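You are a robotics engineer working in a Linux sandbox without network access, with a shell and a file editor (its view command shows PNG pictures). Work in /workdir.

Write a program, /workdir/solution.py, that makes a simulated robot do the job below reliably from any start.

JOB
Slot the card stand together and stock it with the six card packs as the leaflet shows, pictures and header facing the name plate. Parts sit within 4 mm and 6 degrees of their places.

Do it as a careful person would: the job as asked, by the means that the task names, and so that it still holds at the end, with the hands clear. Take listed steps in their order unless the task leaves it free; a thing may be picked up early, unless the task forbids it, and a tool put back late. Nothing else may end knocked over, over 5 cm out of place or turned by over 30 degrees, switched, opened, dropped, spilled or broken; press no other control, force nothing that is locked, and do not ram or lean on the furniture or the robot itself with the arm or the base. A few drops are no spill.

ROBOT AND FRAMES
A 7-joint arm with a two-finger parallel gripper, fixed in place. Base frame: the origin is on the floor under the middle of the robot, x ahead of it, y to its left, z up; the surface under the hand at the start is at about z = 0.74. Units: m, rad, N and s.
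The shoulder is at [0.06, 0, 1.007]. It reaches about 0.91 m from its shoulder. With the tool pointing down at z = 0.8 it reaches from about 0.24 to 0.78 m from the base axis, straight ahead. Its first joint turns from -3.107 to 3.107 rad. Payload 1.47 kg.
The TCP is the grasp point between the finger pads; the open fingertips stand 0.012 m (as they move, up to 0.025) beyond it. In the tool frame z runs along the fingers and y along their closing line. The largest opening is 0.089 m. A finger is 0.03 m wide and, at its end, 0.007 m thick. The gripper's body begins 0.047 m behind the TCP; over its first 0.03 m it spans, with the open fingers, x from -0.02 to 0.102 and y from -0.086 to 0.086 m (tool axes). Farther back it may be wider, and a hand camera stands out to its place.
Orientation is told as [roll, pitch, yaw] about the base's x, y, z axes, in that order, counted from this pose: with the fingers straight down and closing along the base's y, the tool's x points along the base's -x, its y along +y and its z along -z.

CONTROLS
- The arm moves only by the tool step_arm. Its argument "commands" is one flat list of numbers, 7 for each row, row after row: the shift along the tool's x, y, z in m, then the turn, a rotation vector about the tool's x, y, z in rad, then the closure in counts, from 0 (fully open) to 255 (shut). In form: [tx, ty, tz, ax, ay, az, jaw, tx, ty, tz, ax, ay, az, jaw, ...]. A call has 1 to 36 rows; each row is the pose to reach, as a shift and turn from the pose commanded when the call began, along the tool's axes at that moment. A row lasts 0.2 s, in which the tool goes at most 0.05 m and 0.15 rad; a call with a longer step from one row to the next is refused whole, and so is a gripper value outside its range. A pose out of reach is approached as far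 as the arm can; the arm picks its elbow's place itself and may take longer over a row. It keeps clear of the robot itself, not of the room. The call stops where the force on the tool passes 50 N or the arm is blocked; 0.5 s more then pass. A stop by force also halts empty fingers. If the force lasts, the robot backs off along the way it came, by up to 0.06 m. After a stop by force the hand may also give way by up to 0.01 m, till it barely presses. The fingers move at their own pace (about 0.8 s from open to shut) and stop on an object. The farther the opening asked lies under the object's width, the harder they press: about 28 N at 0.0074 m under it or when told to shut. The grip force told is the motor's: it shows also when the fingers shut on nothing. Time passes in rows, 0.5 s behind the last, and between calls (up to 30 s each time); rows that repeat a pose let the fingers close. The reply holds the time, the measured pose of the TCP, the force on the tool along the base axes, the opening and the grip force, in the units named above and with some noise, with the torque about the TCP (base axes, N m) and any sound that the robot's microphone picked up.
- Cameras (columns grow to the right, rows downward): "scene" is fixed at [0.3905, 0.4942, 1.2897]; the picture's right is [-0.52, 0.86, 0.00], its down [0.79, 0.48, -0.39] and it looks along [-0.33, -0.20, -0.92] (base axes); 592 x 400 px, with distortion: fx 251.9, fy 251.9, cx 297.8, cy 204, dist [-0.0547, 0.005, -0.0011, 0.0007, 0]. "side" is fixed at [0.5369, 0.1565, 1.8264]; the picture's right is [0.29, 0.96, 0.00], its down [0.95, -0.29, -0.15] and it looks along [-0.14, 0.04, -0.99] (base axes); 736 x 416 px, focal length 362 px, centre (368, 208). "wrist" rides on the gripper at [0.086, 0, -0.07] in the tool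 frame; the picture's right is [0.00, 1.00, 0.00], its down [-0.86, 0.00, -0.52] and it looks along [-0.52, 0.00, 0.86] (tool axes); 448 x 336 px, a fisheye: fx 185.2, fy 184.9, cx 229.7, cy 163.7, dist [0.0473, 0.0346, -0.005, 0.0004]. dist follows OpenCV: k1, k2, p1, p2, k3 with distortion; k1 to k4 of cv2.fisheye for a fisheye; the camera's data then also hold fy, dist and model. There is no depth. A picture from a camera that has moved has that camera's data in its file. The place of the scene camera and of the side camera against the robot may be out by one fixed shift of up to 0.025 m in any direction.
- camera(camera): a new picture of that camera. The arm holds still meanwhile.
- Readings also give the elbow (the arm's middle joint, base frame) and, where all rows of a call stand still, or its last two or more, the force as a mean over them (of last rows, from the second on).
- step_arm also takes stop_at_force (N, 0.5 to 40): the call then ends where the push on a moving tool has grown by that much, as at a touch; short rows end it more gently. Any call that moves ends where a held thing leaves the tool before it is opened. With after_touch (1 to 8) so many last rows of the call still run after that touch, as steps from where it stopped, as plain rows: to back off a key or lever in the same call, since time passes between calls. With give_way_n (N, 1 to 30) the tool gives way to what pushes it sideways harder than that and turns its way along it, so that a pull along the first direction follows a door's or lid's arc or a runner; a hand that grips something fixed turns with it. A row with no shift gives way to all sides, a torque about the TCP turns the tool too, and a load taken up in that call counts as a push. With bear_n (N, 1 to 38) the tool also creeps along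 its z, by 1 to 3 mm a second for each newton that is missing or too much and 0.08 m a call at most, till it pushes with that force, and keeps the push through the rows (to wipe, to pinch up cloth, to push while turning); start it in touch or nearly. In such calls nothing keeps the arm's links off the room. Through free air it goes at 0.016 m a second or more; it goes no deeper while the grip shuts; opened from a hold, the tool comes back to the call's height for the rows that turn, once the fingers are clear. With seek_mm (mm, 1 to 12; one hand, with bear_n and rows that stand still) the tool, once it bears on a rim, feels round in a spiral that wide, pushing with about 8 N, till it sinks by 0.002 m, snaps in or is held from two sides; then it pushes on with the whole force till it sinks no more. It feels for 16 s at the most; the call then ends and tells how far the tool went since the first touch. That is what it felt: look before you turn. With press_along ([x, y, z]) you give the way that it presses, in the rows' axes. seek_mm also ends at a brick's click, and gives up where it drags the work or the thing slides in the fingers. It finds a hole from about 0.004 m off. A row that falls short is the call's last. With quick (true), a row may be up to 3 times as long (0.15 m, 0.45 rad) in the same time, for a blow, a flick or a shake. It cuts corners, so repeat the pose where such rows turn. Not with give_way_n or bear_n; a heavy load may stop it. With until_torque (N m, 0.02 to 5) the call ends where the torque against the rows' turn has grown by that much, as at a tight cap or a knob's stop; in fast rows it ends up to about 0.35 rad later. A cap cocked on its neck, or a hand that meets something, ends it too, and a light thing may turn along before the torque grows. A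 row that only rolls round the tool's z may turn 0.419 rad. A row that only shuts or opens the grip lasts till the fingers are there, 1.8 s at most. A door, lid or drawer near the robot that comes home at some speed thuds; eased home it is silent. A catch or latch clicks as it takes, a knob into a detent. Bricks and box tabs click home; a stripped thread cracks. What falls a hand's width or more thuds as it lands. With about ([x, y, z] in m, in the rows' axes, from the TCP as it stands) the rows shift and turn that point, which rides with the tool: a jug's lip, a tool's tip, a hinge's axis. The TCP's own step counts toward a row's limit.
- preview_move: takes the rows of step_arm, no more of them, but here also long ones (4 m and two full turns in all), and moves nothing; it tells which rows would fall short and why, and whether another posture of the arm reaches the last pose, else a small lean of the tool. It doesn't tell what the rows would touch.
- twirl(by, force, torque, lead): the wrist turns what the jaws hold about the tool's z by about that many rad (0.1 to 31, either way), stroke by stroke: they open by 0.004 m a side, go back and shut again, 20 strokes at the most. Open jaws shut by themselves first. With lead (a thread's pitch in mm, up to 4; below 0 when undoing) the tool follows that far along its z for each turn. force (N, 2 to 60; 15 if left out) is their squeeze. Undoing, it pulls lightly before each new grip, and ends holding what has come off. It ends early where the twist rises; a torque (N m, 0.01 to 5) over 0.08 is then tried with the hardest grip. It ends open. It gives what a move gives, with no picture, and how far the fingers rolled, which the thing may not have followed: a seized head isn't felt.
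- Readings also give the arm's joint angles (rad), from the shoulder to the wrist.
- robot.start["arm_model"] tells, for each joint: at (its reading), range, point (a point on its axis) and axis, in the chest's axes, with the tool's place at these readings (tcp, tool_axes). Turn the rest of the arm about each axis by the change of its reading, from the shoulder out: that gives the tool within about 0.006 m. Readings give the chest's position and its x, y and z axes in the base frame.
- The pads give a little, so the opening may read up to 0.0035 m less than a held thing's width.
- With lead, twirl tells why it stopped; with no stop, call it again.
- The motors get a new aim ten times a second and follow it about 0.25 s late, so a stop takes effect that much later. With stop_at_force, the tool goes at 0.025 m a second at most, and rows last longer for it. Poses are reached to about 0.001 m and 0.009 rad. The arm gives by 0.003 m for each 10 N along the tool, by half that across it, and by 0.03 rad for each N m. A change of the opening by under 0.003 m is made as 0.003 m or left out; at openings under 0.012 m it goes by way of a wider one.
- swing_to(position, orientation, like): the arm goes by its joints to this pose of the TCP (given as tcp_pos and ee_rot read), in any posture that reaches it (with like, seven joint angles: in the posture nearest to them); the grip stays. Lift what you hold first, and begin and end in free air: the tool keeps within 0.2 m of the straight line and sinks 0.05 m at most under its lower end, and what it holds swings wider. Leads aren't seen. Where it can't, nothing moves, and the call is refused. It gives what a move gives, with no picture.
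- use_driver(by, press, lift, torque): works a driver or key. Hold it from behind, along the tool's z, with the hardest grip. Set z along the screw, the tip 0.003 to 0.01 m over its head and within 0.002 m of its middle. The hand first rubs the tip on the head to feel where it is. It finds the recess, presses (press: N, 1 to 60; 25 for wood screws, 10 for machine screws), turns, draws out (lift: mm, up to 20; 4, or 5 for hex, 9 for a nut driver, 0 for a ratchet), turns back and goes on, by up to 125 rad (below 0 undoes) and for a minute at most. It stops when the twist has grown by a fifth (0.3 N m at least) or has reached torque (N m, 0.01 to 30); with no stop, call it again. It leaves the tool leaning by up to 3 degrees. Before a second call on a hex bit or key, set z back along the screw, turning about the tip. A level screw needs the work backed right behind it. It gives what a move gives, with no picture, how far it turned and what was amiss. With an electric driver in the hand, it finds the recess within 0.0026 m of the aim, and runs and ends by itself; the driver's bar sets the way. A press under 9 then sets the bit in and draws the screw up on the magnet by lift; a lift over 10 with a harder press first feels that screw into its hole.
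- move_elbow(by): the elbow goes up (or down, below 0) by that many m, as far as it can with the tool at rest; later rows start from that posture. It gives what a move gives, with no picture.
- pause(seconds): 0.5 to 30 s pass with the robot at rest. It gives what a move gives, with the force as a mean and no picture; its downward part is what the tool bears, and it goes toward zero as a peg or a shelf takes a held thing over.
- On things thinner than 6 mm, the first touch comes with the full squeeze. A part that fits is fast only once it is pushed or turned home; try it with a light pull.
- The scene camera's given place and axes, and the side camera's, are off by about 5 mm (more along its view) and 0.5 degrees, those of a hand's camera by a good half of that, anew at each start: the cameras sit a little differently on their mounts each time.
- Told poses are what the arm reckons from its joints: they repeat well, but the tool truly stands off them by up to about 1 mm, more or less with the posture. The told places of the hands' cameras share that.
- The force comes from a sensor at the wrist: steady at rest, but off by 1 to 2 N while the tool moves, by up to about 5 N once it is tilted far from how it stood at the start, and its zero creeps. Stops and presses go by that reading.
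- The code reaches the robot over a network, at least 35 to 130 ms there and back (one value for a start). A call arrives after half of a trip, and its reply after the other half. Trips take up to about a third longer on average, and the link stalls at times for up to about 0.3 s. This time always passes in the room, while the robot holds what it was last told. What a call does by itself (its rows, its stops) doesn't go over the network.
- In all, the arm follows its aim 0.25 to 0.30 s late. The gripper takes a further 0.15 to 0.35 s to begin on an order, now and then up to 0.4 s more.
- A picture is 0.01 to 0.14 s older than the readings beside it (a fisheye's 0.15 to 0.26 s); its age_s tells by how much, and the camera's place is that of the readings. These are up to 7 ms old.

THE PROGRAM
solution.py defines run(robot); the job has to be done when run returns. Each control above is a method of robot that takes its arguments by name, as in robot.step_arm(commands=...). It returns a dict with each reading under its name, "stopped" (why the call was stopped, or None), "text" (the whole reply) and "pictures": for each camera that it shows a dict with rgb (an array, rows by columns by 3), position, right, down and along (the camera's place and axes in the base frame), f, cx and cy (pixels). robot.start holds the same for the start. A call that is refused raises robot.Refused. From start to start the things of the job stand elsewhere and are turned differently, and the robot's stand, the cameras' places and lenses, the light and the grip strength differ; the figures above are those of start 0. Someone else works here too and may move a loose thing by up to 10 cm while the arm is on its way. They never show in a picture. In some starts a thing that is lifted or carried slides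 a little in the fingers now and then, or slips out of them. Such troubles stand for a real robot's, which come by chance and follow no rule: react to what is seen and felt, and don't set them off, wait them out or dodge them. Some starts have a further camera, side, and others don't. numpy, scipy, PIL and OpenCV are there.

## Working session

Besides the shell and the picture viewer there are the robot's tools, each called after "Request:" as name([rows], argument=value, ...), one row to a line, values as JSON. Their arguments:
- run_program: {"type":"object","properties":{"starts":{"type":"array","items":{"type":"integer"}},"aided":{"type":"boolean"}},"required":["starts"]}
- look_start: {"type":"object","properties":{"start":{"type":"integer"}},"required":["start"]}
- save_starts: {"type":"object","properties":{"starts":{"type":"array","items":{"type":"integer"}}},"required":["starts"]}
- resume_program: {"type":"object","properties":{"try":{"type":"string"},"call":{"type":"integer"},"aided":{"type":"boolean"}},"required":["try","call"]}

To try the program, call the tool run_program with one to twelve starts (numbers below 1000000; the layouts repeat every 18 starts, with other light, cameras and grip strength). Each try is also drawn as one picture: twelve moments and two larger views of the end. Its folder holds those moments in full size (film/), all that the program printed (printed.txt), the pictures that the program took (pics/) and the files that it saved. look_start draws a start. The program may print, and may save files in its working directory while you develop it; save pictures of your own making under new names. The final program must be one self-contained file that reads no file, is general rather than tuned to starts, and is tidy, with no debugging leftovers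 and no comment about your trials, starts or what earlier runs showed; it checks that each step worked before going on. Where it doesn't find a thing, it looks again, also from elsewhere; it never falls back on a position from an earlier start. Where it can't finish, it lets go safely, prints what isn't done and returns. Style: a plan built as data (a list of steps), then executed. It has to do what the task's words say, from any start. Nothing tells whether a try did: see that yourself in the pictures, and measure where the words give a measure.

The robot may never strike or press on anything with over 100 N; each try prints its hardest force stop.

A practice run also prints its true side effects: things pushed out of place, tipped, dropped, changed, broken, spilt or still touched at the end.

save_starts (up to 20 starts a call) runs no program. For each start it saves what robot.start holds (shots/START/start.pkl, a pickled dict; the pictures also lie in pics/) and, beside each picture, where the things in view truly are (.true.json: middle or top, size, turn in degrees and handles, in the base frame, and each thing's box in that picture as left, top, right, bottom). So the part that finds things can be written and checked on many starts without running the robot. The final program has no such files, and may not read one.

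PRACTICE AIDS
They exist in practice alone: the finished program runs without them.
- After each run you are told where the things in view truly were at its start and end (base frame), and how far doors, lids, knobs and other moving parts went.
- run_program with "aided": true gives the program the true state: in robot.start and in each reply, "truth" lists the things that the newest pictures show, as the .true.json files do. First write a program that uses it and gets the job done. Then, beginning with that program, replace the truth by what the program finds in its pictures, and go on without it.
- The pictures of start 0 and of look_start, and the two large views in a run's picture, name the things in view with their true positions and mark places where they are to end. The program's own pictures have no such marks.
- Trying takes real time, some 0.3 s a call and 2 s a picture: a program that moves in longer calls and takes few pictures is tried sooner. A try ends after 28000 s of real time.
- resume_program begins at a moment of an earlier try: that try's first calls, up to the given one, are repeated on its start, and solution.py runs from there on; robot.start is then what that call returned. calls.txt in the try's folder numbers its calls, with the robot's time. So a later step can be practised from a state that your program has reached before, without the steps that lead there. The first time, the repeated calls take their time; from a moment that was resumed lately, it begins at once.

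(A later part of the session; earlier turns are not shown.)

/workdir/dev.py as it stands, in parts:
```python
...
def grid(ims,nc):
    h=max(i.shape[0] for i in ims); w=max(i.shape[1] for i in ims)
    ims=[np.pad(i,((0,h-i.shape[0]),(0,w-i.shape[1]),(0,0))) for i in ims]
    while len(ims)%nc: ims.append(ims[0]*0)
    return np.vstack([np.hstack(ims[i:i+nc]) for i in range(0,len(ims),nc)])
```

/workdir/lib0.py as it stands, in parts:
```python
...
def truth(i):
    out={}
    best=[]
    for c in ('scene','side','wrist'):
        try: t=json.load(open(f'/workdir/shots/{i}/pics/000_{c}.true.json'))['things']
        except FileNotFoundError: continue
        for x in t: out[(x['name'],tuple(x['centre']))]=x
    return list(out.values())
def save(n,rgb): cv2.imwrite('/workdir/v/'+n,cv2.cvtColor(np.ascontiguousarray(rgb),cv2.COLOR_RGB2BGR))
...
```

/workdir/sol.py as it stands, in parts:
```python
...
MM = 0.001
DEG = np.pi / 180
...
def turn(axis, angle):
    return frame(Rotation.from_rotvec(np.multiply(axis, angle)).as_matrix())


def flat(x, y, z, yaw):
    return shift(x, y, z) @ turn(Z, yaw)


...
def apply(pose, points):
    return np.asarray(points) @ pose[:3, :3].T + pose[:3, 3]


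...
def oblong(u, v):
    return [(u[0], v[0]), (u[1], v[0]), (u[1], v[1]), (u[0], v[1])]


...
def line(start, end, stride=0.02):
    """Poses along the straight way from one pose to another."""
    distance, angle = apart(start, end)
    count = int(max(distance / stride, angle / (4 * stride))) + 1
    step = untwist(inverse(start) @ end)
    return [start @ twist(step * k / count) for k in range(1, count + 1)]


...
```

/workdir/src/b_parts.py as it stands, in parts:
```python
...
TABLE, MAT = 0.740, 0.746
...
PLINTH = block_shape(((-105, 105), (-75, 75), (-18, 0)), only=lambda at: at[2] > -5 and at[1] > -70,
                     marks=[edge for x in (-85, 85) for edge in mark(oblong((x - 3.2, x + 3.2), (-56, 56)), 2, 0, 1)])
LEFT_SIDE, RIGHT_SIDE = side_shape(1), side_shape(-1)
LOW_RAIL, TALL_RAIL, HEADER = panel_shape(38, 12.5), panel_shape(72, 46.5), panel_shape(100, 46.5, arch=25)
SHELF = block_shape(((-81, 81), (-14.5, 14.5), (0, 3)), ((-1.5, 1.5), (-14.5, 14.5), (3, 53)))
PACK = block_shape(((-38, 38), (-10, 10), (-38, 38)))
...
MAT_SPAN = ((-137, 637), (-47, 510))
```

```bash
cd /workdir && cat src/c_camera.py src/e_motion.py src/z_collect.py dev.py build.sh sheet.py lib0.py
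```

```text
# ---------------------------------------------------------------- pictures

class Picture:
    """A picture with its lens, its told place and the state of the hand."""

    def __init__(self, data, tool=None, width=0.0):
        self.rgb = data["rgb"].astype(np.float32) ** 2 / 255
        axes = np.array([data["right"], data["down"], data["along"]]).T
        self.told = frame(Rotation.from_matrix(axes).as_matrix(), data["position"])
        self.pose = self.told
        self.focal = np.array([data["f"], data.get("fy", data["f"])])
        self.centre = np.array([data["cx"], data["cy"]])
        self.dist = data.get("dist", np.zeros(5))
        self.fisheye = data.get("model") == "fisheye"
        self.tool, self.width = tool, width

    def pixels(self, local):
        """Pixels of points given in the camera's frame."""
        k = self.dist
        if self.fisheye:
            off = np.hypot(local[..., 0], local[..., 1]) + 1e-12
            angle = np.arctan2(off, local[..., 2])
            a2 = angle * angle
            plane = local[..., :2] * (angle * (1 + a2 * (k[0] + a2 * (k[1] + a2 * (k[2] + a2 * k[3])))) / off)[..., None]
        else:
            plane = local[..., :2] / np.maximum(local[..., 2:], 1e-3)
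            r2 = np.minimum((plane * plane).sum(-1, keepdims=True), 4)
            plane = plane * (1 + r2 * (k[0] + r2 * k[1]))
        return plane * self.focal + self.centre

    def project(self, points):
        return self.pixels(apply(inverse(self.pose), points))

    def inside(self, pixels, margin=3):
        height, width = self.rgb.shape[:2]
        ok = (pixels > margin).all(-1) & (pixels[..., 0] < width - 1 - margin) & (pixels[..., 1] < height - 1 - margin)
        return ok & (np.linalg.norm(pixels - self.centre, axis=-1) < LENS_CIRCLE - margin) if self.fisheye else ok


def sample(image, pixels, method=cv2.INTER_LINEAR):
    grid = pixels.astype(np.float32).reshape(-1, pixels.shape[-2], 2)
    values = cv2.remap(image, grid, None, method)
    return values.reshape(pixels.shape[:-1] + image.shape[2:])


def hidden(eye, points, pose, boxes, grow=0.0):
    """Which points lie behind one of the boxes, seen from the eye."""
    back = inverse(pose)
    start = apply(back, points)
    way = apply(back, eye) - start
    way = np.where(np.abs(way) < 1e-9, 1e-9, way)[:, None]
    middle = (boxes[:, 0] - start[:, None]) / way
    half = (boxes[:, 1] + grow) / np.abs(way)
    return (np.maximum((middle - half).max(-1), 0) < np.minimum((middle + half).min(-1), 1)).any(-1)


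class Body:
    """A thing with a pose. Its give is how far, in its own axes, a fit may expect it to be off."""

    def __init__(self, name, shape, pose, give=np.zeros(6), parent=None):
        self.name, self.shape, self.local, self.give, self.parent = name, shape, pose, give, parent

    @property
    def pose(self):
        return self.local if self.parent is None else self.parent.pose @ self.local

    def put(self, pose, parent=None):
        self.parent = parent
        self.local = pose if parent is None else inverse(parent.pose) @ pose


def give(x=0.0, y=0.0, z=0.0, roll=0.0, pitch=0.0, yaw=0.0):
    """Uncertainties in mm and degrees."""
    return np.r_[np.array([x, y, z]) * MM, np.array([roll, pitch, yaw]) * DEG]


def clear_edges(picture, body, blockers):
    """The edge points of a body that the picture shows well: places, pixels and normals."""
    shape, pose, eye = body.shape, body.pose, picture.pose[:3, 3]
    to_camera = inverse(picture.pose) @ pose
    facing = np.einsum("nkj,nj->nk", shape.normals, unit(apply(inverse(pose), eye) - shape.points))
    pixels = picture.pixels(apply(to_camera, shape.points))
    along = picture.pixels(apply(to_camera, shape.points + MM * shape.tangents)) - pixels
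    normals = unit(along)[:, ::-1] * (1, -1)
    spread = picture.pixels(apply(to_camera, shape.points[:, None] + shape.across)) - pixels[:, None]
    spread = np.abs(np.einsum("nkj,nj->nk", spread, normals))
    sliver = ((facing > 0) & (spread > 0.35) & (spread < 2.4)).any(1)
    keep = ((facing > 0) & (spread >= 2.4)).any(1) & ~sliver & picture.inside(pixels, 6)
    keep &= np.linalg.norm(along, axis=1) > 0.15
    index = np.flatnonzero(keep)
    raised = apply(pose, shape.points + 0.3 * MM * shape.normals.sum(1))
    index = index[~hidden(eye, raised[index], pose, shape.boxes)]
    for other_pose, boxes, grow in blockers:
        index = index[~hidden(eye, raised[index] + 0.004 * unit(eye - raised[index]), other_pose, boxes, grow)]
    return index, pixels[index], normals[index]


def seek_edges(picture, pixels, normals, reach):
    """The likeliest colour step near each pixel, along its normal: its offset and strength."""
    steps = np.arange(-reach - 1, reach + 1.01, 0.25)
    lines = pixels[:, None] + steps[:, None] * normals[:, None]
    sideways = (normals[:, ::-1] * (1, -1))[:, None]
    colours = sum(sample(picture.rgb, lines + k * sideways, cv2.INTER_CUBIC) for k in (-1, 0, 1)) / 3
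    slope = colours[:, 6:] - colours[:, :-6]
    grey = slope.mean(-1, keepdims=True)
    level = 1.6 * colours.mean((1, 2))[:, None] + 4
    strength = np.sqrt(grey[..., 0] ** 2 + 1.5 * ((slope - grey) ** 2).sum(-1)) / level
    left, middle, right = strength[:, :-2], strength[:, 1:-1], strength[:, 2:]
    at = steps[4:-4]
    rank = np.sqrt(middle) * np.exp(-(at / reach) ** 2) * ((middle >= left) & (middle > right))
    rows, best = np.arange(len(pixels)), rank.argmax(1)
    left, middle, right = left[rows, best], middle[rows, best], right[rows, best]
    fine = 0.125 * (left - right) / np.minimum(left - 2 * middle + right, -1e-6)
    return at[best] + np.clip(fine, -0.2, 0.2), middle * (rank[rows, best] > 0)


def fit(pictures, bodies, others=(), reach=(4, 2.5, 1.5, 1.5), free=None, mount=None):
    """Moves bodies till their edges lie on the edges in the pictures.

    free names the bodies that may move (all by default). With a mount, the camera's place on the
    hand is fitted too. Gives, for each body, the share and number of its edge points that were found.
    """
    free = list(bodies if free is None else free) + ([mount] if mount else [])
    column = {body: 6 * k for k, body in enumerate(free)}
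    sigma = np.concatenate([body.give for body in free] + [SWAY for _ in pictures if len(pictures) > 1]) + 1e-7
    total = np.zeros(len(sigma))
    sways = [np.eye(4) for _ in pictures]
    base = [p.told @ mount.local if mount else p.pose for p in pictures]
    found = {}
    for radius in reach:
        matches, found = [], {body: np.zeros(2) for body in bodies}
        for k, picture in enumerate(pictures):
            for body in bodies:
                blockers = [(o.pose, o.shape.boxes, MM) for o in (*bodies, *others) if o is not body]
                blockers.append((picture.tool, hand_boxes(picture.width)[:-2], 2.5 * MM))
                index, pixels, normals = clear_edges(picture, body, blockers)
                if len(index):
                    offset, strength = seek_edges(picture, pixels, normals, radius)
                    weight = np.clip((strength - 0.035) / 0.1, 0, 1)
                    found[body] += ((weight > 0.1) & (np.abs(offset) < 0.8)).sum(), len(index)
                    matches.append((k, body, body.shape.points[index], pixels + offset[:, None] * normals, normals, weight))
        for scale in np.geomspace(radius / 2, max(radius / 5, 0.35), 4):
            matrix, vector = np.diag(sigma ** -2), -total / sigma ** 2
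            for k, body, points, target, normals, weight in matches:
                picture = pictures[k]
                back = inverse(picture.pose)
                local = apply(back @ body.pose, points)
                pixels = picture.pixels(local)
                miss = ((target - pixels) * normals).sum(1)
                slope = ((picture.pixels(local[:, None] + 1e-5 * np.eye(3)) - pixels[:, None]) * normals[:, None]).sum(-1) / 1e-5
                links, link = [], body
                while link is not None:
                    if link in column:
                        links.append((column[link], back @ link.pose, 1))
                    link = link.parent
                if mount:
                    links.append((column[mount], np.eye(4), -1))
                if len(pictures) > 1:
                    links.append((6 * (len(free) + k), back @ picture.tool, -1))
                rows = np.zeros((len(points), len(sigma)))
                for at, pose, sign in links:
                    rows[:, at:at + 3] = sign * slope @ pose[:3, :3]
                    rows[:, at + 3:at + 6] = sign * np.cross(local - pose[:3, 3], slope) @ pose[:3, :3]
                trust = weight / (1 + (miss / scale) ** 2) ** 2 / EDGE_NOISE ** 2
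                matrix += rows.T @ (rows * trust[:, None])
                vector += rows.T @ (trust * miss)
            step = sigma * np.linalg.solve(matrix * np.outer(sigma, sigma), vector * sigma)
            total += step
            for body, at in column.items():
                body.local = body.local @ twist(step[at:at + 6])
            for k, picture in enumerate(pictures):
                if len(pictures) > 1:
                    sways[k] = sways[k] @ twist(step[6 * (len(free) + k):][:6])
                seat = picture.told @ mount.local if mount else base[k]
                picture.pose = picture.tool @ sways[k] @ inverse(picture.tool) @ seat
    return {body: (hits / max(count, 1), int(hits)) for body, (hits, count) in found.items()}


# ---------------------------------------------------------------- room for the hand

class Room:
    """The boxes that the hand has to keep clear of."""

    def __init__(self, bodies):
        self.names = [body.name for body in bodies for _ in body.shape.boxes]
        self.axes = np.array([body.pose[:3, :3] for body in bodies for _ in body.shape.boxes])
        self.middles = np.concatenate([apply(body.pose, body.shape.boxes[:, 0]) for body in bodies])
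        self.halves = np.concatenate([body.shape.boxes[:, 1] for body in bodies])

    def gap(self, pose, boxes, enough=0.03):
        """The least distance between these boxes and the room; below zero where they overlap."""
        spans = self.middles - apply(pose, boxes[:, 0])[:, None]
        outside = np.maximum(np.abs(np.einsum("nmj,mjk->nmk", spans, self.axes)) - self.halves, 0)
        mine, theirs = np.nonzero(np.linalg.norm(outside, axis=2) - np.linalg.norm(boxes[:, 1], axis=1)[:, None] < enough)
        if not len(mine):
            return enough
        other = np.einsum("ji,pjk->pki", pose[:3, :3], self.axes[theirs])
        own = np.broadcast_to(np.eye(3), other.shape)
        axes = np.concatenate([own, other, np.cross(own[:, :, None], other[:, None]).reshape(-1, 9, 3)], axis=1)
        length = np.linalg.norm(axes, axis=2)
        distance = np.abs(np.einsum("paj,pj->pa", axes, spans[mine, theirs] @ pose[:3, :3]))
        distance -= np.einsum("paj,pj->pa", np.abs(axes), boxes[mine, 1])
        distance -= np.einsum("pak,pk->pa", np.abs(np.einsum("paj,pkj->pak", axes, other)), self.halves[theirs])
        return min(enough, np.where(length > 0.05, distance / (length + 1e-9), -1).max(1).min())


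def to_polar(tool):
    """A tool pose as radius, bearing and height, its lean and its spin, the last two as the arm sees them."""
    x, y, _ = tool[:3, 3] - SHOULDER
    bearing = np.arctan2(y, x)
    rotation = turn(Z, -bearing) @ tool @ DOWN
    axis = np.cross(Z, rotation[:3, 2])
    lean = unit(axis) * np.arctan2(np.linalg.norm(axis), rotation[2, 2])
    spin = wrap(yaw_of(turn(lean, -1) @ rotation) - np.pi)
    return np.array([np.hypot(x, y), bearing, tool[2, 3], lean[0], lean[1], spin])


def from_polar(polar):
    radius, bearing, height, lean_x, lean_y, spin = polar
    return flat(SHOULDER[0], 0, height, bearing) @ shift(radius) @ turn((lean_x, lean_y, 0), 1) @ turn(Z, spin + np.pi) @ DOWN


def within_reach(polar, spare=0.01):
    """The pose, drawn in towards the shoulder as far as the arm needs."""
    polar = np.array(polar)
    while reach_left(from_polar(polar)) < spare and polar[0] > 0.3:
        polar[0] -= 0.003
    return from_polar(polar)


def line(start, end, stride=0.02):
    """Poses along the straight way from one pose to another."""
    distance, angle = apart(start, end)
    count = int(max(distance / stride, angle / (4 * stride))) + 1
    step = untwist(inverse(start) @ end)
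    return [start @ twist(step * k / count) for k in range(1, count + 1)]


def arch_over(start, end, height, spin_from):
    """Poses that rise to a height, cross round the shoulder and come down; the wrist stays within its turn."""
    first, last = to_polar(start), to_polar(end)
    first[5] = spin_from
    spare = min(0.01, reach_left(start), reach_left(end)) - 1e-4
    corners = [first, first.copy(), last.copy(), last]
    corners[1][2], corners[2][2] = max(height, first[2]), max(height, last[2])
    poses = []
    for a, b in zip(corners, corners[1:]):
        count = int(np.linalg.norm((b - a) * (1, 0.65, 1, 0.25, 0.25, 0.18)) / 0.02 + 0.9)
        poses += [within_reach(a + (b - a) * k / count, spare) for k in range(1, count + 1)]
    return poses + [end]


def route(room, boxes, start, end, spin_from, margin=0.02):
    """The lowest way between two poses that keeps these boxes of the tool frame clear of the room."""
    near_start, near_end = (min(margin, room.gap(pose, boxes)) - 0.5 * MM for pose in (start, end))
    for height in np.arange(min(start[2, 3], end[2, 3]), 1.2, 0.02):
        poses = arch_over(start, end, height, spin_from)
        needs = [min(margin, near_start + 0.15 * apart(pose, start)[0], near_end + 0.15 * apart(pose, end)[0]) for pose in poses]
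        if all(room.gap(pose, boxes) >= need for pose, need in zip(poses, needs)):
            return poses
    return None


# ---------------------------------------------------------------- the arm

class Trouble(Exception):
    """A step did not go as it should."""


class Arm:
    """Moves the tool, keeps track of where it was told to be, and takes the wrist pictures."""

    def __init__(self, robot):
        self.robot = robot
        self.jaw = 0.0
        self.bias = np.zeros(3)
        self.note(robot.start)
        self.aim = self.tool

    def note(self, reply):
        self.reading, self.width = reply, reply["width"]
        rotation = Rotation.from_euler("xyz", reply["ee_rot"]).as_matrix()
        self.tool = frame(rotation, reply["tcp_pos"] + self.bias) @ DOWN

    @property
    def spin(self):
        """The wrist's spin as in to_polar, but counted on past half a turn where the last joint is."""
        joint = -self.reading["joint angles"][6]
        return joint + wrap(to_polar(self.aim)[5] - joint)

    def rows(self, poses):
        back = inverse(self.aim)
        return [float(v) for pose in poses for v in (*untwist(back @ pose), self.jaw)]

    def send(self, poses, **options):
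        """One call. Gives why it stopped, or None."""
        self.note(self.robot.step_arm(commands=self.rows(poses), **options))
        distance, angle = apart(self.tool, poses[-1])
        short = distance > 0.004 or angle > 0.03
        self.aim = self.tool if short or self.reading["stopped"] else poses[-1]
        return self.reading["stopped"] or ("fell short" if short else None)

    def follow(self, poses, speed):
        """Goes through the poses, easing in and out, at most at this speed in m/s."""
        poses = [self.aim, *poses]
        steps = [untwist(inverse(a) @ b) for a, b in zip(poses, poses[1:])]
        marks = np.cumsum([0] + [max(np.linalg.norm(s[:3]), 0.2 * np.linalg.norm(s[3:]), 1e-6) for s in steps])
        stride, at, rows = 0.0, 0.0, []
        while at < marks[-1]:
            k = np.searchsorted(marks, at, "right") - 1
            top = min(0.2 * speed, 0.14 * (marks[k + 1] - marks[k]) / (np.linalg.norm(steps[k][3:]) + 1e-9), 0.028)
            stride = min(top, stride + 0.008, 0.004 + np.sqrt(0.012 * (marks[-1] - at)))
            at = min(at + stride, marks[-1])
            k = min(np.searchsorted(marks, at, "right") - 1, len(steps) - 1)
            rows.append(poses[k] @ twist(steps[k] * (at - marks[k]) / (marks[k + 1] - marks[k])))
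        for first in range(0, len(rows), 36):
            stopped = self.send(rows[first:first + 36])
            if stopped:
                raise Trouble(f"the move stopped: {stopped}")

    def move(self, pose, speed=0.1):
        self.follow([pose], speed)

    def feel(self, pose, force, speed=0.02):
        """Goes straight to the pose unless it meets this force; tells whether it did."""
        poses = line(self.aim, pose, 0.2 * speed)
        for first in range(0, len(poses), 36):
            stopped = self.send(poses[first:first + 36], stop_at_force=force)
            if stopped and "left the tool" in stopped:
                raise Trouble("it slipped out of the fingers")
            if stopped:
                return True
        return False

    def open_to(self, width):
        self.jaw = float(np.clip(255 * (1 - width / FULL_OPENING), 0, 255))
        self.send([self.aim] * 2)

    def look(self, mount):
        data = self.robot.camera(camera="wrist")["pictures"]["wrist"]
        picture = Picture(data, width=self.width)
        picture.tool = picture.told @ inverse(CAMERA)
        picture.pose = picture.told @ mount.local
        self.bias = picture.tool[:3, 3] - self.reading["tcp_pos"]
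        self.aim = self.tool = picture.tool
        return picture


import pickle
def camera_pose(eye, target, spin):
    """tool pose whose camera at eye looks at target; spin as in to_polar"""
    along = unit(np.subtract(target, eye))
    bearing = np.arctan2(eye[1], eye[0] - SHOULDER[0])
    up = -turn(Z, bearing + spin)[:3, 0]
    down = unit(up - along * (up @ along))
    return frame(np.array([np.cross(down, along), down, along]).T, eye) @ inverse(CAMERA)

def run(robot):
    arm = Arm(robot); mount = Body('m', None, np.eye(4)); log = []
    _cam = robot.camera
    raw = {}
    def cam(**k):
        r = _cam(**k); raw['r'] = r; return r
    robot.camera = cam
    def shot(tag):
        p = arm.look(mount); log.append(dict(tag=tag, pic=raw['r']['pictures']['wrist'], R=p.tool[:3,:3], p=p.tool[:3,3], width=p.width, q=arm.reading['joint angles'], tcp=arm.reading['tcp_pos'], truth=raw['r'].get('truth')))
    T = robot.start['truth']
    lr = [t for t in T if t['name'] == 'low rail'][0]; pl = [t for t in T if 'plinth' in t['name']][0]
    K = flat(*lr['centre'][:2], MAT, lr['yaw'] * DEG)
    def go(tag, eye, target, spin):
        pose = within_reach(to_polar(camera_pose(np.array(eye), target, spin * DEG)))
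        try:
            arm.follow(arch_over(arm.aim, pose, 0.99, arm.spin), 0.14)
        except Trouble as e:
            print(tag, e, to_polar(pose).round(2), arm.reading['joint angles'])
        err = untwist(inverse(pose) @ arm.tool)
        shot(tag)
        if np.abs(err[:3]).max() > .0015 or np.abs(err[3:]).max() > .006: print(tag, 'err', err.round(4), arm.reading['joint angles'])
    arm.open_to(0.004)
    c = apply(K, (0.25, 0.23, 0)); b = np.arctan2(c[1], c[0] - .06)
    e = SHOULDER + turn(Z, b)[:3, 0] * 0.44; e[2] = 1.2
    go('over', e, e - Z, 0)
    P = np.array(pl['centre'])
    for spin in (100, 0, -100):
        d = turn(Z, np.arctan2(P[1], P[0] - .06) + spin * DEG)[:3, 0]
        go('plinth', P + 0.27 * Z + 0.1 * d, P, spin)
    for x, y, z, tx, ty, spin in ((-0.06, 0.05, .36, 0.03, 0.1, 0), (0.15, 0.24, .36, 0.15, 0.2, 0), (0.40, 0.27, .34, 0.45, 0.25, 0), (0.66, 0.2, .34, 0.56, 0.18, 0), (0.62, -0.02, .34, 0.56, 0.06, 0), (0.40, 0.0, .34, 0.46, 0.08, 0)):
        go('survey', apply(K, (x, y, z)), apply(K, (tx, ty, 0)), spin)
    print('t', arm.reading['t'], arm.reading['joint angles'], arm.reading['elbow'])
    pickle.dump(log, open('log.pkl', 'wb'))
import glob,sys,types,pickle,json
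def source(): return ''.join(open(f).read() for f in sorted(glob.glob('/workdir/src/[a-y]_*.py')))
open('/workdir/sol.py','w').write(source())
from sol import *
from lib0 import save,rect,start,truth
np.set_printoptions(suppress=True,precision=3,linewidth=200)
def load(run,name='log.pkl'): return pickle.load(open(glob.glob(f'/workdir/runs/{run}_*')[0]+'/'+name,'rb'))
def pic_of(l): return Picture(l['pic'],frame(l['R'],l['p']),l['width'])
def asdict(p): return dict(rgb=np.sqrt(p.rgb*255).astype(np.uint8),position=p.pose[:3,3],right=p.pose[:3,0],down=p.pose[:3,1],along=p.pose[:3,2],f=p.focal[0],fy=p.focal[1],cx=p.centre[0],cy=p.centre[1],dist=p.dist,model='fisheye' if p.fisheye else 'radial')
def fmt(T): v=untwist(T); return np.r_[v[:3]/MM,v[3:]/DEG].round(2)
def overlay(p,bodies,others=(),s=3,crop=None):
    im=p.rgb/np.percentile(p.rgb,99.5); im=(np.clip(im,0,1)**0.35*255).astype(np.uint8); im=cv2.resize(im,None,fx=s,fy=s,interpolation=cv2.INTER_CUBIC)
    for b in bodies:
        bl=[(o.pose,o.shape.boxes,MM) for o in (*bodies,*others) if o is not b]+[(p.tool,hand_boxes(p.width)[:-2],2.5*MM)]
        i,px,n=clear_edges(p,b,bl)
        if not len(i): continue
        o,st=seek_edges(p,px,n,1.5)
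        for q,oo,ss in zip(px,o,st):
            cv2.circle(im,tuple((((q+.5)*s-.5)*16).astype(int)),14,(0,255,0) if abs(oo)<.8 and ss>.045 else (255,0,0),-1,cv2.LINE_AA,4)
    if crop is not None: im=im[crop[1]*s:crop[3]*s,crop[0]*s:crop[2]*s]
    return im[::-1,::-1]
def grid(ims,nc):
    h=max(i.shape[0] for i in ims); w=max(i.shape[1] for i in ims)
    ims=[np.pad(i,((0,h-i.shape[0]),(0,w-i.shape[1]),(0,0))) for i in ims]
    while len(ims)%nc: ims.append(ims[0]*0)
    return np.vstack([np.hstack(ims[i:i+nc]) for i in range(0,len(ims),nc)])
#!/bin/bash
cd /workdir; cat src/[a-y]_*.py > solution.py; for f in "$@"; do cat src/$f >> solution.py; done; python3 -c "import ast;ast.parse(open('solution.py').read())"
import sys,pickle,numpy as np,cv2
from lib0 import save
L=pickle.load(open(sys.argv[1],'rb')); idx=eval(sys.argv[2]); sc=float(sys.argv[3]); nc=int(sys.argv[4])
ims=[]
for i in idx:
    im=(L[i]['pic']['rgb'][::-1,::-1][50:] if L[i]['pic']['model']=='fisheye' else L[i]['pic']['rgb']).astype(np.float32)/255
    im=(np.clip(im/np.percentile(im,99.5),0,1)**0.7*255).astype(np.uint8)
    im=cv2.resize(im,None,fx=sc,fy=sc,interpolation=cv2.INTER_CUBIC); cv2.putText(im,str(i),(5,25),0,0.8,(0,255,0),2); ims.append(im)
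while len(ims)%nc: ims.append(ims[0]*0)
save('s.png',np.vstack([np.hstack(ims[i:i+nc]) for i in range(0,len(ims),nc)]))
import pickle, json, numpy as np, cv2
def start(i): return pickle.load(open(f'/workdir/shots/{i}/start.pkl','rb'))
def truth(i):
    out={}
    best=[]
    for c in ('scene','side','wrist'):
        try: t=json.load(open(f'/workdir/shots/{i}/pics/000_{c}.true.json'))['things']
        except FileNotFoundError: continue
        for x in t: out[(x['name'],tuple(x['centre']))]=x
    return list(out.values())
def save(n,rgb): cv2.imwrite('/workdir/v/'+n,cv2.cvtColor(np.ascontiguousarray(rgb),cv2.COLOR_RGB2BGR))
def proj(pic,P):
    M=np.array([pic['right'],pic['down'],pic['along']]); Q=(P-np.array(pic['position']))@M.T
    k=pic.get('dist',[0,0,0,0,0])
    if pic.get('model')=='fisheye':
        r=np.hypot(Q[...,0],Q[...,1])+1e-12; th=np.arctan2(r,Q[...,2]); t2=th*th
        d=th*(1+t2*(k[0]+t2*(k[1]+t2*(k[2]+t2*k[3]))))/r
        return np.stack([pic['cx']+pic['f']*d*Q[...,0],pic['cy']+pic['fy']*d*Q[...,1]],-1)
    x=Q[...,0]/Q[...,2]; y=Q[...,1]/Q[...,2]; r2=x*x+y*y; d=1+r2*(k[0]+r2*(k[1]+r2*k[4]))
    return np.stack([pic['cx']+pic['f']*(x*d+2*k[2]*x*y+k[3]*(r2+2*x*x)),pic['cy']+pic.get('fy',pic['f'])*(y*d+k[2]*(r2+2*y*y)+2*k[3]*x*y)],-1)
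def rect(pic,o,ex,ey,xr,yr,s=5000,grid=True,gam=0.7):
    xs=np.arange(xr[0],xr[1],1/s); ys=np.arange(yr[1],yr[0],-1/s)
    P=np.array(o)+xs[None,:,None]*np.array(ex)+ys[:,None,None]*np.array(ey)
    uv=proj(pic,P).astype(np.float32)
    im=cv2.remap(pic['rgb'],uv[...,0],uv[...,1],cv2.INTER_CUBIC).astype(np.float32)
    im=(np.clip(im/np.percentile(im,99),0,1)**gam*255).astype(np.uint8)
    if grid:
        for x in np.arange(np.ceil(xr[0]*100),xr[1]*100):
            c=int(round((x/100-xr[0])*s)); cv2.putText(im,'%d'%(x*10),(c-10,im.shape[0]-3),0,0.35,(0,255,0),1)
            for y in np.arange(np.ceil(yr[0]*100),yr[1]*100):
                r=int(round((yr[1]-y/100)*s)); cv2.circle(im,(c,r),1,(0,255,0),-1)
        for y in np.arange(np.ceil(yr[0]*100),yr[1]*100):
            r=int(round((yr[1]-y/100)*s)); cv2.putText(im,'%d'%(y*10),(0,r+4),0,0.35,(0,255,0),1)
    return im
```

```bash
cd /workdir && cat runs/009_start2/printed.txt | tail -20; python3 sheet.py runs/009_start2/log.pkl "[0,1,2,3,4,5,6,7,8,9]" 1.3 3; cat t2.py | head -50
```

```text
survey err [ 0.0005 -0.0001  0.0016  0.0055  0.0003  0.0035] [0.771, 0.127, -0.047, 1.934, 0.009, 0.648, -0.007]
survey err [-0.0001 -0.0002  0.0001  0.0011 -0.0024 -0.0086] [0.627, 0.438, -0.284, 1.655, -0.045, 0.517, -0.002]
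t 41.9 [0.171, -0.234, 0.098, 2.681, 0.431, -0.147, -0.353] [0.042, 0.002, 1.3039]
from dev import *
from scipy.optimize import least_squares
from lib0 import proj
A=pickle.load(open('A3.pkl','rb')); K=flat(.1982,.297,.746,-45*DEG)
def px(x,y): return np.array([447-x/2.2,285-y/2.2])
for name,obs in dict(bl=[(10,px(203,474)),(8,px(215,622)),(11,px(43,433))],br=[(11,px(666,491)),(10,px(868,450)),(8,px(853,583))],tl=[(8,px(168,111)),(9,px(9,147))],tr=[(8,px(899,133)),(9,px(690,100))]).items():
    r=least_squares(lambda p:np.concatenate([proj(A[i],p)-u for i,u in obs]),[.75,.45,.9]); print(name,apply(inverse(K),r.x)*1000,abs(r.fun).max().round(1))
```

View /workdir/v/s.png

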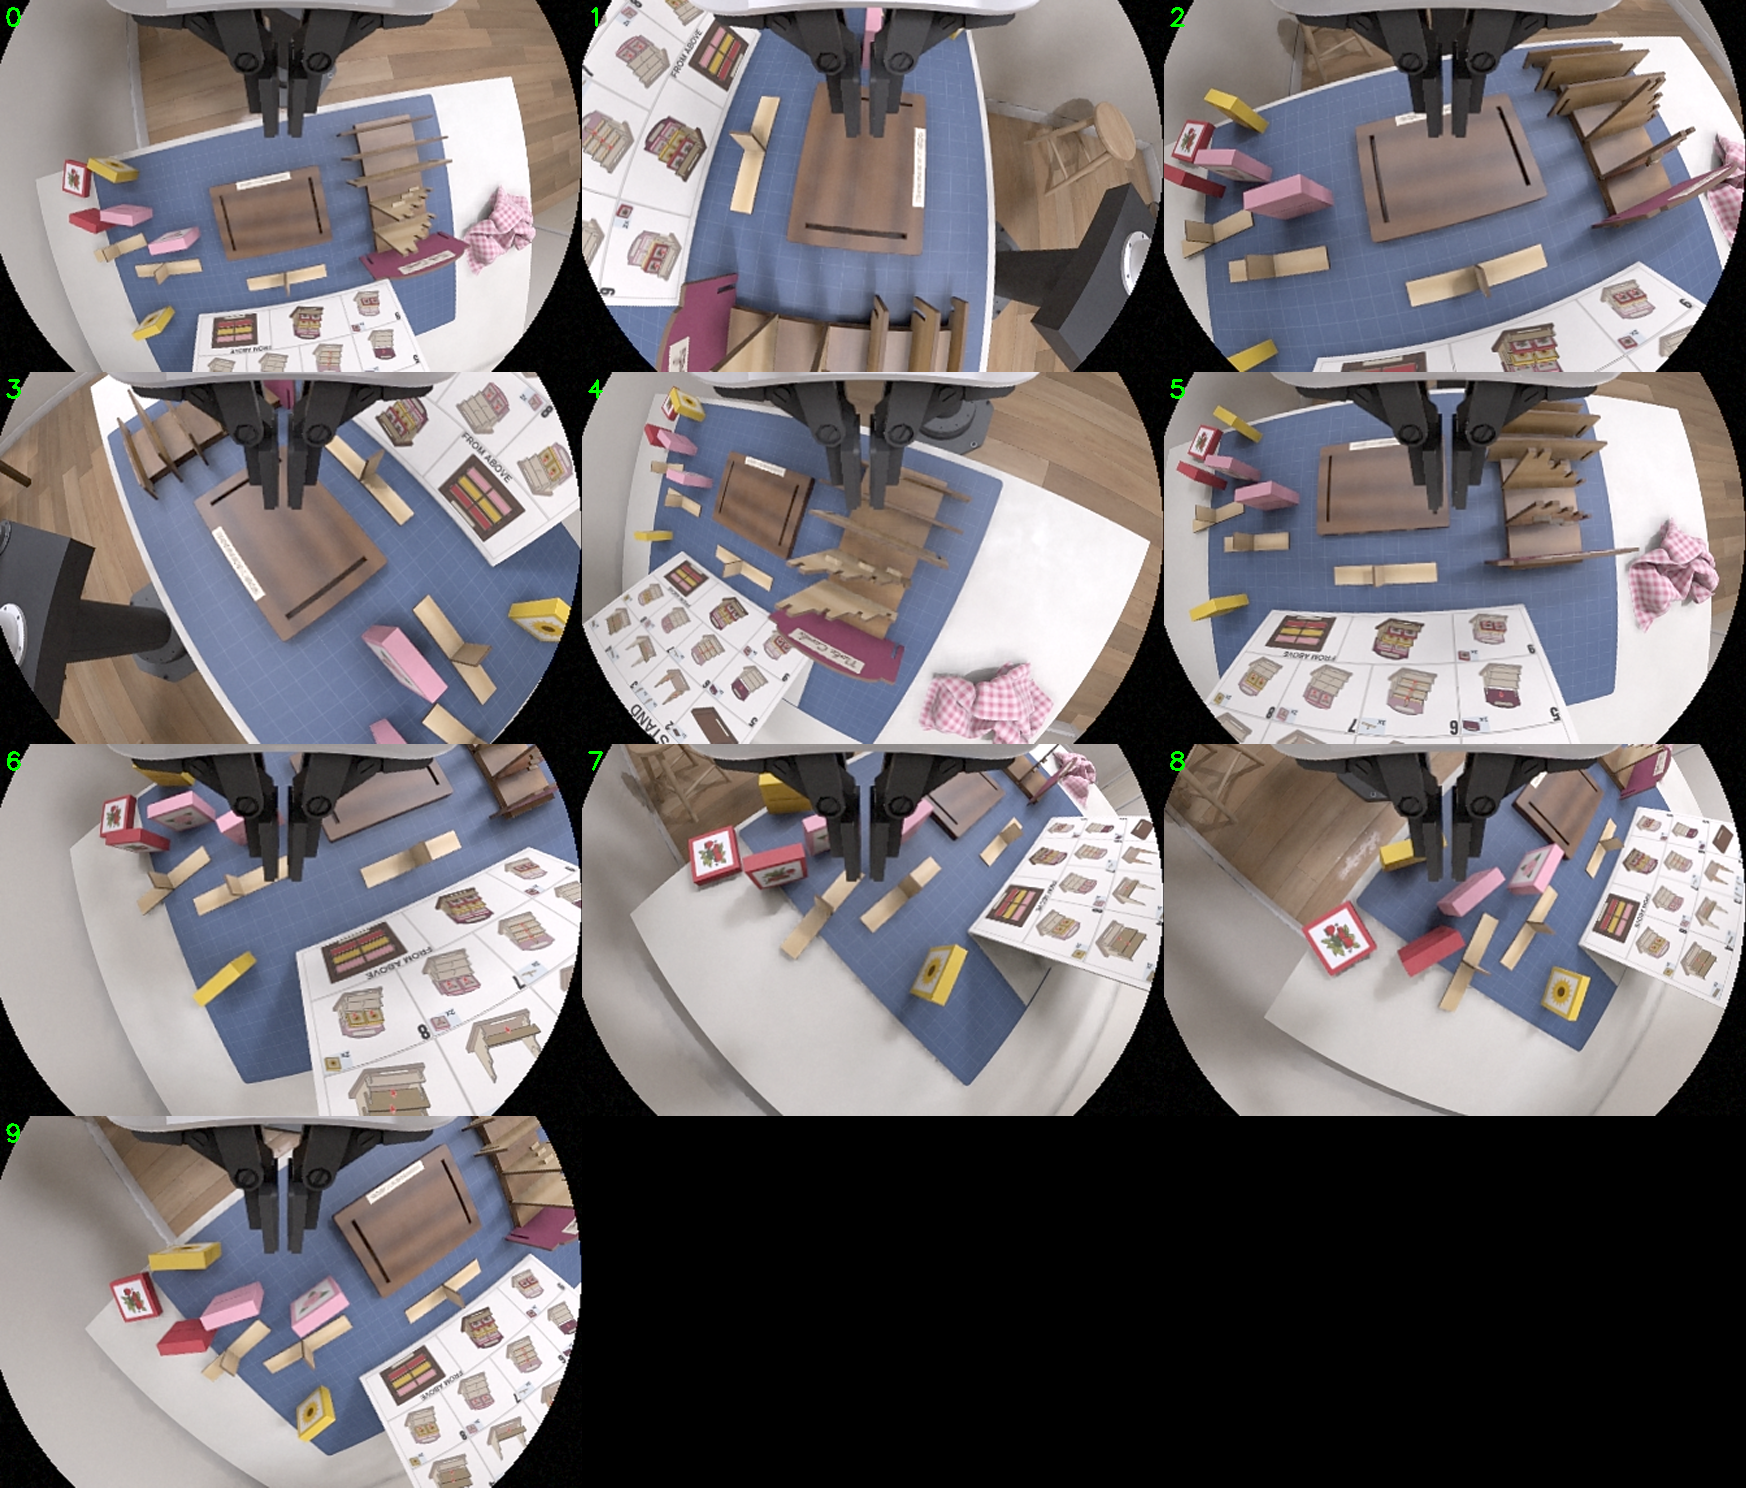

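```bash
cd /workdir && python3 - <<'E'
from dev import *
for t in truth(2): print(t)
print()
for i in (8,16,10):
  for t in truth(i):
    if 'pack' in t['name']: print(i,{k:v for k,v in t.items() if k!='box'})
E
```

```text
{'name': 'stand plinth', 'centre': [0.53, 0.276, 0.755], 'size': [0.21, 0.15, 0.018], 'yaw': -45.0, 'tilt': 0, 'foot_top_z': [0.746, 0.764], 'box': [350, 99, 428, 199]}
{'name': 'stepped side', 'centre': [0.365, 0.464, 0.824], 'size': [0.012, 0.13, 0.144], 'yaw': -135.0, 'tilt': 0, 'foot_top_z': [0.752, 0.896], 'box': [446, 117, 461, 127]}
{'name': 'stepped side', 'centre': [0.409, 0.508, 0.824], 'size': [0.012, 0.13, 0.144], 'yaw': -135.0, 'tilt': 0, 'foot_top_z': [0.752, 0.896], 'box': [447, 124, 462, 143]}
{'name': 'low rail', 'centre': [0.269, 0.368, 0.771], 'size': [0.196, 0.005, 0.038], 'yaw': -45.0, 'tilt': 0, 'foot_top_z': [0.752, 0.79], 'box': [419, 50, 457, 94]}
{'name': 'tall rail', 'centre': [0.301, 0.4, 0.788], 'size': [0.196, 0.005, 0.072], 'yaw': -45.0, 'tilt': 0, 'foot_top_z': [0.752, 0.824], 'box': [425, 68, 459, 109]}
{'name': 'tall rail', 'centre': [0.332, 0.431, 0.788], 'size': [0.196, 0.005, 0.072], 'yaw': -45.0, 'tilt': 0, 'foot_top_z': [0.752, 0.824], 'box': [431, 97, 461, 124]}
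{'name': 'header panel', 'centre': [0.445, 0.544, 0.814], 'size': [0.196, 0.005, 0.125], 'yaw': -45.0, 'tilt': 0, 'foot_top_z': [0.752, 0.877], 'box': [438, 137, 463, 169]}
{'name': 'divided shelf', 'centre': [0.764, 0.156, 0.772], 'size': [0.162, 0.029, 0.053], 'yaw': -45.0, 'tilt': 0, 'foot_top_z': [0.746, 0.799]}
{'name': 'strawberry card pack', 'centre': [0.758, -0.031, 0.784], 'size': [0.076, 0.02, 0.076], 'yaw': 110.0, 'tilt': 0, 'foot_top_z': [0.746, 0.822], 'box': [257, 219, 293, 253]}
{'name': 'strawberry card pack', 'centre': [0.731, -0.146, 0.75], 'size': [0.076, 0.02, 0.076], 'yaw': -157.0, 'tilt': 90, 'foot_top_z': [0.74, 0.76], 'box': [211, 204, 249, 235]}
{'name': 'divided shelf', 'centre': [0.802, 0.035, 0.772], 'size': [0.162, 0.029, 0.053], 'yaw': 145.0, 'tilt': 0, 'foot_top_z': [0.746, 0.799], 'box': [287, 229, 300, 250]}
{'name': 'sunflower card pack', 'centre': [0.887, 0.194, 0.784], 'size': [0.076, 0.02, 0.076], 'yaw': -26.0, 'tilt': 0, 'foot_top_z': [0.746, 0.822]}
{'name': 'sunflower card pack', 'centre': [0.632, -0.038, 0.784], 'size': [0.076, 0.02, 0.076], 'yaw': -79.0, 'tilt': 0, 'foot_top_z': [0.746, 0.822], 'box': [259, 185, 299, 220]}
{'name': 'divided shelf', 'centre': [0.629, 0.375, 0.772], 'size': [0.162, 0.029, 0.053], 'yaw': -45.0, 'tilt': 0, 'foot_top_z': [0.746, 0.799], 'box': [380, 165, 423, 203]}
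{'name': 'rose card pack', 'centre': [0.672, 0.148, 0.784], 'size': [0.076, 0.02, 0.076], 'yaw': -42.0, 'tilt': 0, 'foot_top_z': [0.746, 0.822], 'box': [323, 189, 367, 232]}
{'name': 'rose card pack', 'centre': [0.692, 0.035, 0.784], 'size': [0.076, 0.02, 0.076], 'yaw': 120.0, 'tilt': 0, 'foot_top_z': [0.746, 0.822], 'box': [285, 215, 299, 238]}

8 {'name': 'strawberry card pack', 'centre': [0.804, -0.071, 0.784], 'size': [0.076, 0.02, 0.076], 'yaw': 42.0, 'tilt': 0, 'foot_top_z': [0.746, 0.822]}
8 {'name': 'strawberry card pack', 'centre': [0.766, -0.183, 0.753], 'size': [0.076, 0.02, 0.076], 'yaw': 75.0, 'tilt': 93, 'foot_top_z': [0.74, 0.766]}
8 {'name': 'sunflower card pack', 'centre': [0.718, -0.039, 0.784], 'size': [0.076, 0.02, 0.076], 'yaw': -42.0, 'tilt': 0, 'foot_top_z': [0.746, 0.822]}
8 {'name': 'sunflower card pack', 'centre': [0.577, -0.03, 0.784], 'size': [0.076, 0.02, 0.076], 'yaw': 32.0, 'tilt': 0, 'foot_top_z': [0.746, 0.822]}
8 {'name': 'rose card pack', 'centre': [0.636, 0.042, 0.784], 'size': [0.076, 0.02, 0.076], 'yaw': -42.0, 'tilt': 0, 'foot_top_z': [0.746, 0.822]}
8 {'name': 'rose card pack', 'centre': [0.653, -0.088, 0.784], 'size': [0.076, 0.02, 0.076], 'yaw': 95.0, 'tilt': 0, 'foot_top_z': [0.746, 0.822]}
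16 {'name': 'strawberry card pack', 'centre': [0.471, -0.237, 0.784], 'size': [0.076, 0.02, 0.076], 'yaw': 95.0, 'tilt': 0, 'foot_top_z': [0.746, 0.822]}
16 {'name': 'strawberry card pack', 'centre': [0.419, -0.454, 0.75], 'size': [0.076, 0.02, 0.076], 'yaw': -10.0, 'tilt': 90, 'foot_top_z': [0.74, 0.76]}
16 {'name': 'sunflower card pack', 'centre': [0.541, -0.293, 0.784], 'size': [0.076, 0.02, 0.076], 'yaw': -159.0, 'tilt': 0, 'foot_top_z': [0.746, 0.822]}
16 {'name': 'sunflower card pack', 'centre': [0.38, -0.296, 0.784], 'size': [0.076, 0.02, 0.076], 'yaw': 103.0, 'tilt': 0, 'foot_top_z': [0.746, 0.822]}
16 {'name': 'rose card pack', 'centre': [0.425, -0.258, 0.784], 'size': [0.076, 0.02, 0.076], 'yaw': 95.0, 'tilt': 0, 'foot_top_z': [0.746, 0.822]}
16 {'name': 'rose card pack', 'centre': [0.551, -0.456, 0.75], 'size': [0.076, 0.02, 0.076], 'yaw': -172.0, 'tilt': 90, 'foot_top_z': [0.74, 0.76]}
10 {'name': 'strawberry card pack', 'centre': [0.598, 0.054, 0.784], 'size': [0.076, 0.02, 0.076], 'yaw': -74.0, 'tilt': 0, 'foot_top_z': [0.746, 0.822]}
10 {'name': 'strawberry card pack', 'centre': [0.699, -0.126, 0.783], 'size': [0.076, 0.02, 0.076], 'yaw': 102.0, 'tilt': 8, 'foot_top_z': [0.74, 0.826]}
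10 {'name': 'sunflower card pack', 'centre': [0.737, 0.026, 0.784], 'size': [0.076, 0.02, 0.076], 'yaw': -55.0, 'tilt': 0, 'foot_top_z': [0.746, 0.822]}
10 {'name': 'sunflower card pack', 'centre': [0.531, -0.017, 0.784], 'size': [0.076, 0.02, 0.076], 'yaw': -27.0, 'tilt': 0, 'foot_top_z': [0.746, 0.822]}
10 {'name': 'rose card pack', 'centre': [0.635, 0.109, 0.784], 'size': [0.076, 0.02, 0.076], 'yaw': -41.0, 'tilt': 0, 'foot_top_z': [0.746, 0.822]}
10 {'name': 'rose card pack', 'centre': [0.714, -0.042, 0.784], 'size': [0.076, 0.02, 0.076], 'yaw': 102.0, 'tilt': 0, 'foot_top_z': [0.746, 0.822]}
```

```bash
cd /workdir && cat >> dev.py <<'E'
def true_pose(t):
    """pose of the shape frame from a truth entry (upright things)"""
    n=t['name']; c=np.array(t['centre']); yaw=t['yaw']*DEG
    if 'plinth' in n: return PLINTH,flat(c[0],c[1],t['foot_top_z'][1],yaw)
    if 'shelf' in n: return SHELF,flat(c[0],c[1],t['foot_top_z'][0],yaw)
    if 'pack' in n: return PACK,flat(*c,yaw)@turn(X,-t['tilt']*DEG)
    if 'low rail' in n: return LOW_RAIL,flat(c[0],c[1],t['foot_top_z'][0],yaw)
    if 'tall rail' in n: return TALL_RAIL,flat(c[0],c[1],t['foot_top_z'][0],yaw)
    if 'header' in n: return HEADER,flat(c[0],c[1],t['foot_top_z'][0],yaw)
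    if 'side' in n: return LEFT_SIDE,flat(c[0],c[1],t['foot_top_z'][0],yaw)
E
python3 - <<'E'
from dev import *
ims=[]
for i in range(18):
    im=np.full((480,480,3),255,np.uint8); S=430
    P=lambda p:(int(240-(p[1]-0.1)*S*0.85),int(465-p[0]*S))
    P=lambda p:(int(255-(p[1]-0.08)*380),int(440-p[0]*380))
    for r in (.72,.8,.855): cv2.circle(im,P((.06,0)),int(r*380),(200,200,200),1)
    T=truth(i)
    lr=[t for t in T if t['name']=='low rail']
    if lr:
        K=flat(*lr[0]['centre'][:2],MAT,lr[0]['yaw']*DEG)
        cv2.polylines(im,[np.array([P(apply(K,(x*MM,y*MM,0))) for x,y in oblong(*MAT_SPAN)])],True,(0,0,200))
        cv2.polylines(im,[np.array([P(apply(K,(x*MM,y*MM,0))) for x,y in oblong((42,463),(317,468))])],True,(0,150,0))
    for t in T:
        r=true_pose(t)
        if r is None: continue
        sh,pose=r
        col={'str':(255,0,0),'sun':(220,200,0),'ros':(255,120,200),'div':(200,150,80),'sta':(120,70,30)}.get(t['name'][:3],(90,90,90))
        for b in sh.boxes:
            cs=np.array([[sx,sy,sz] for sx in(-1,1) for sy in(-1,1) for sz in(-1,1)])*b[1]+b[0]
            cv2.fillConvexPoly(im,cv2.convexHull(np.array([P(q) for q in apply(pose,cs)])),col)
        if sh is PACK or sh is PLINTH: cv2.line(im,P(pose[:3,3]),P(apply(pose,(0,-.03 if sh is PACK else -.095,0))),(0,0,0),1)
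    cv2.putText(im,str(i),(5,25),0,.8,(0,0,0),2); cv2.circle(im,P((.06,0)),4,(0,0,0),-1)
    ims.append(im[70:450])
    cv2.putText(ims[-1],str(i),(5,25),0,.8,(0,0,0),2)
save('lay.png',grid(ims,4))
E
```

```text
(no output)
```

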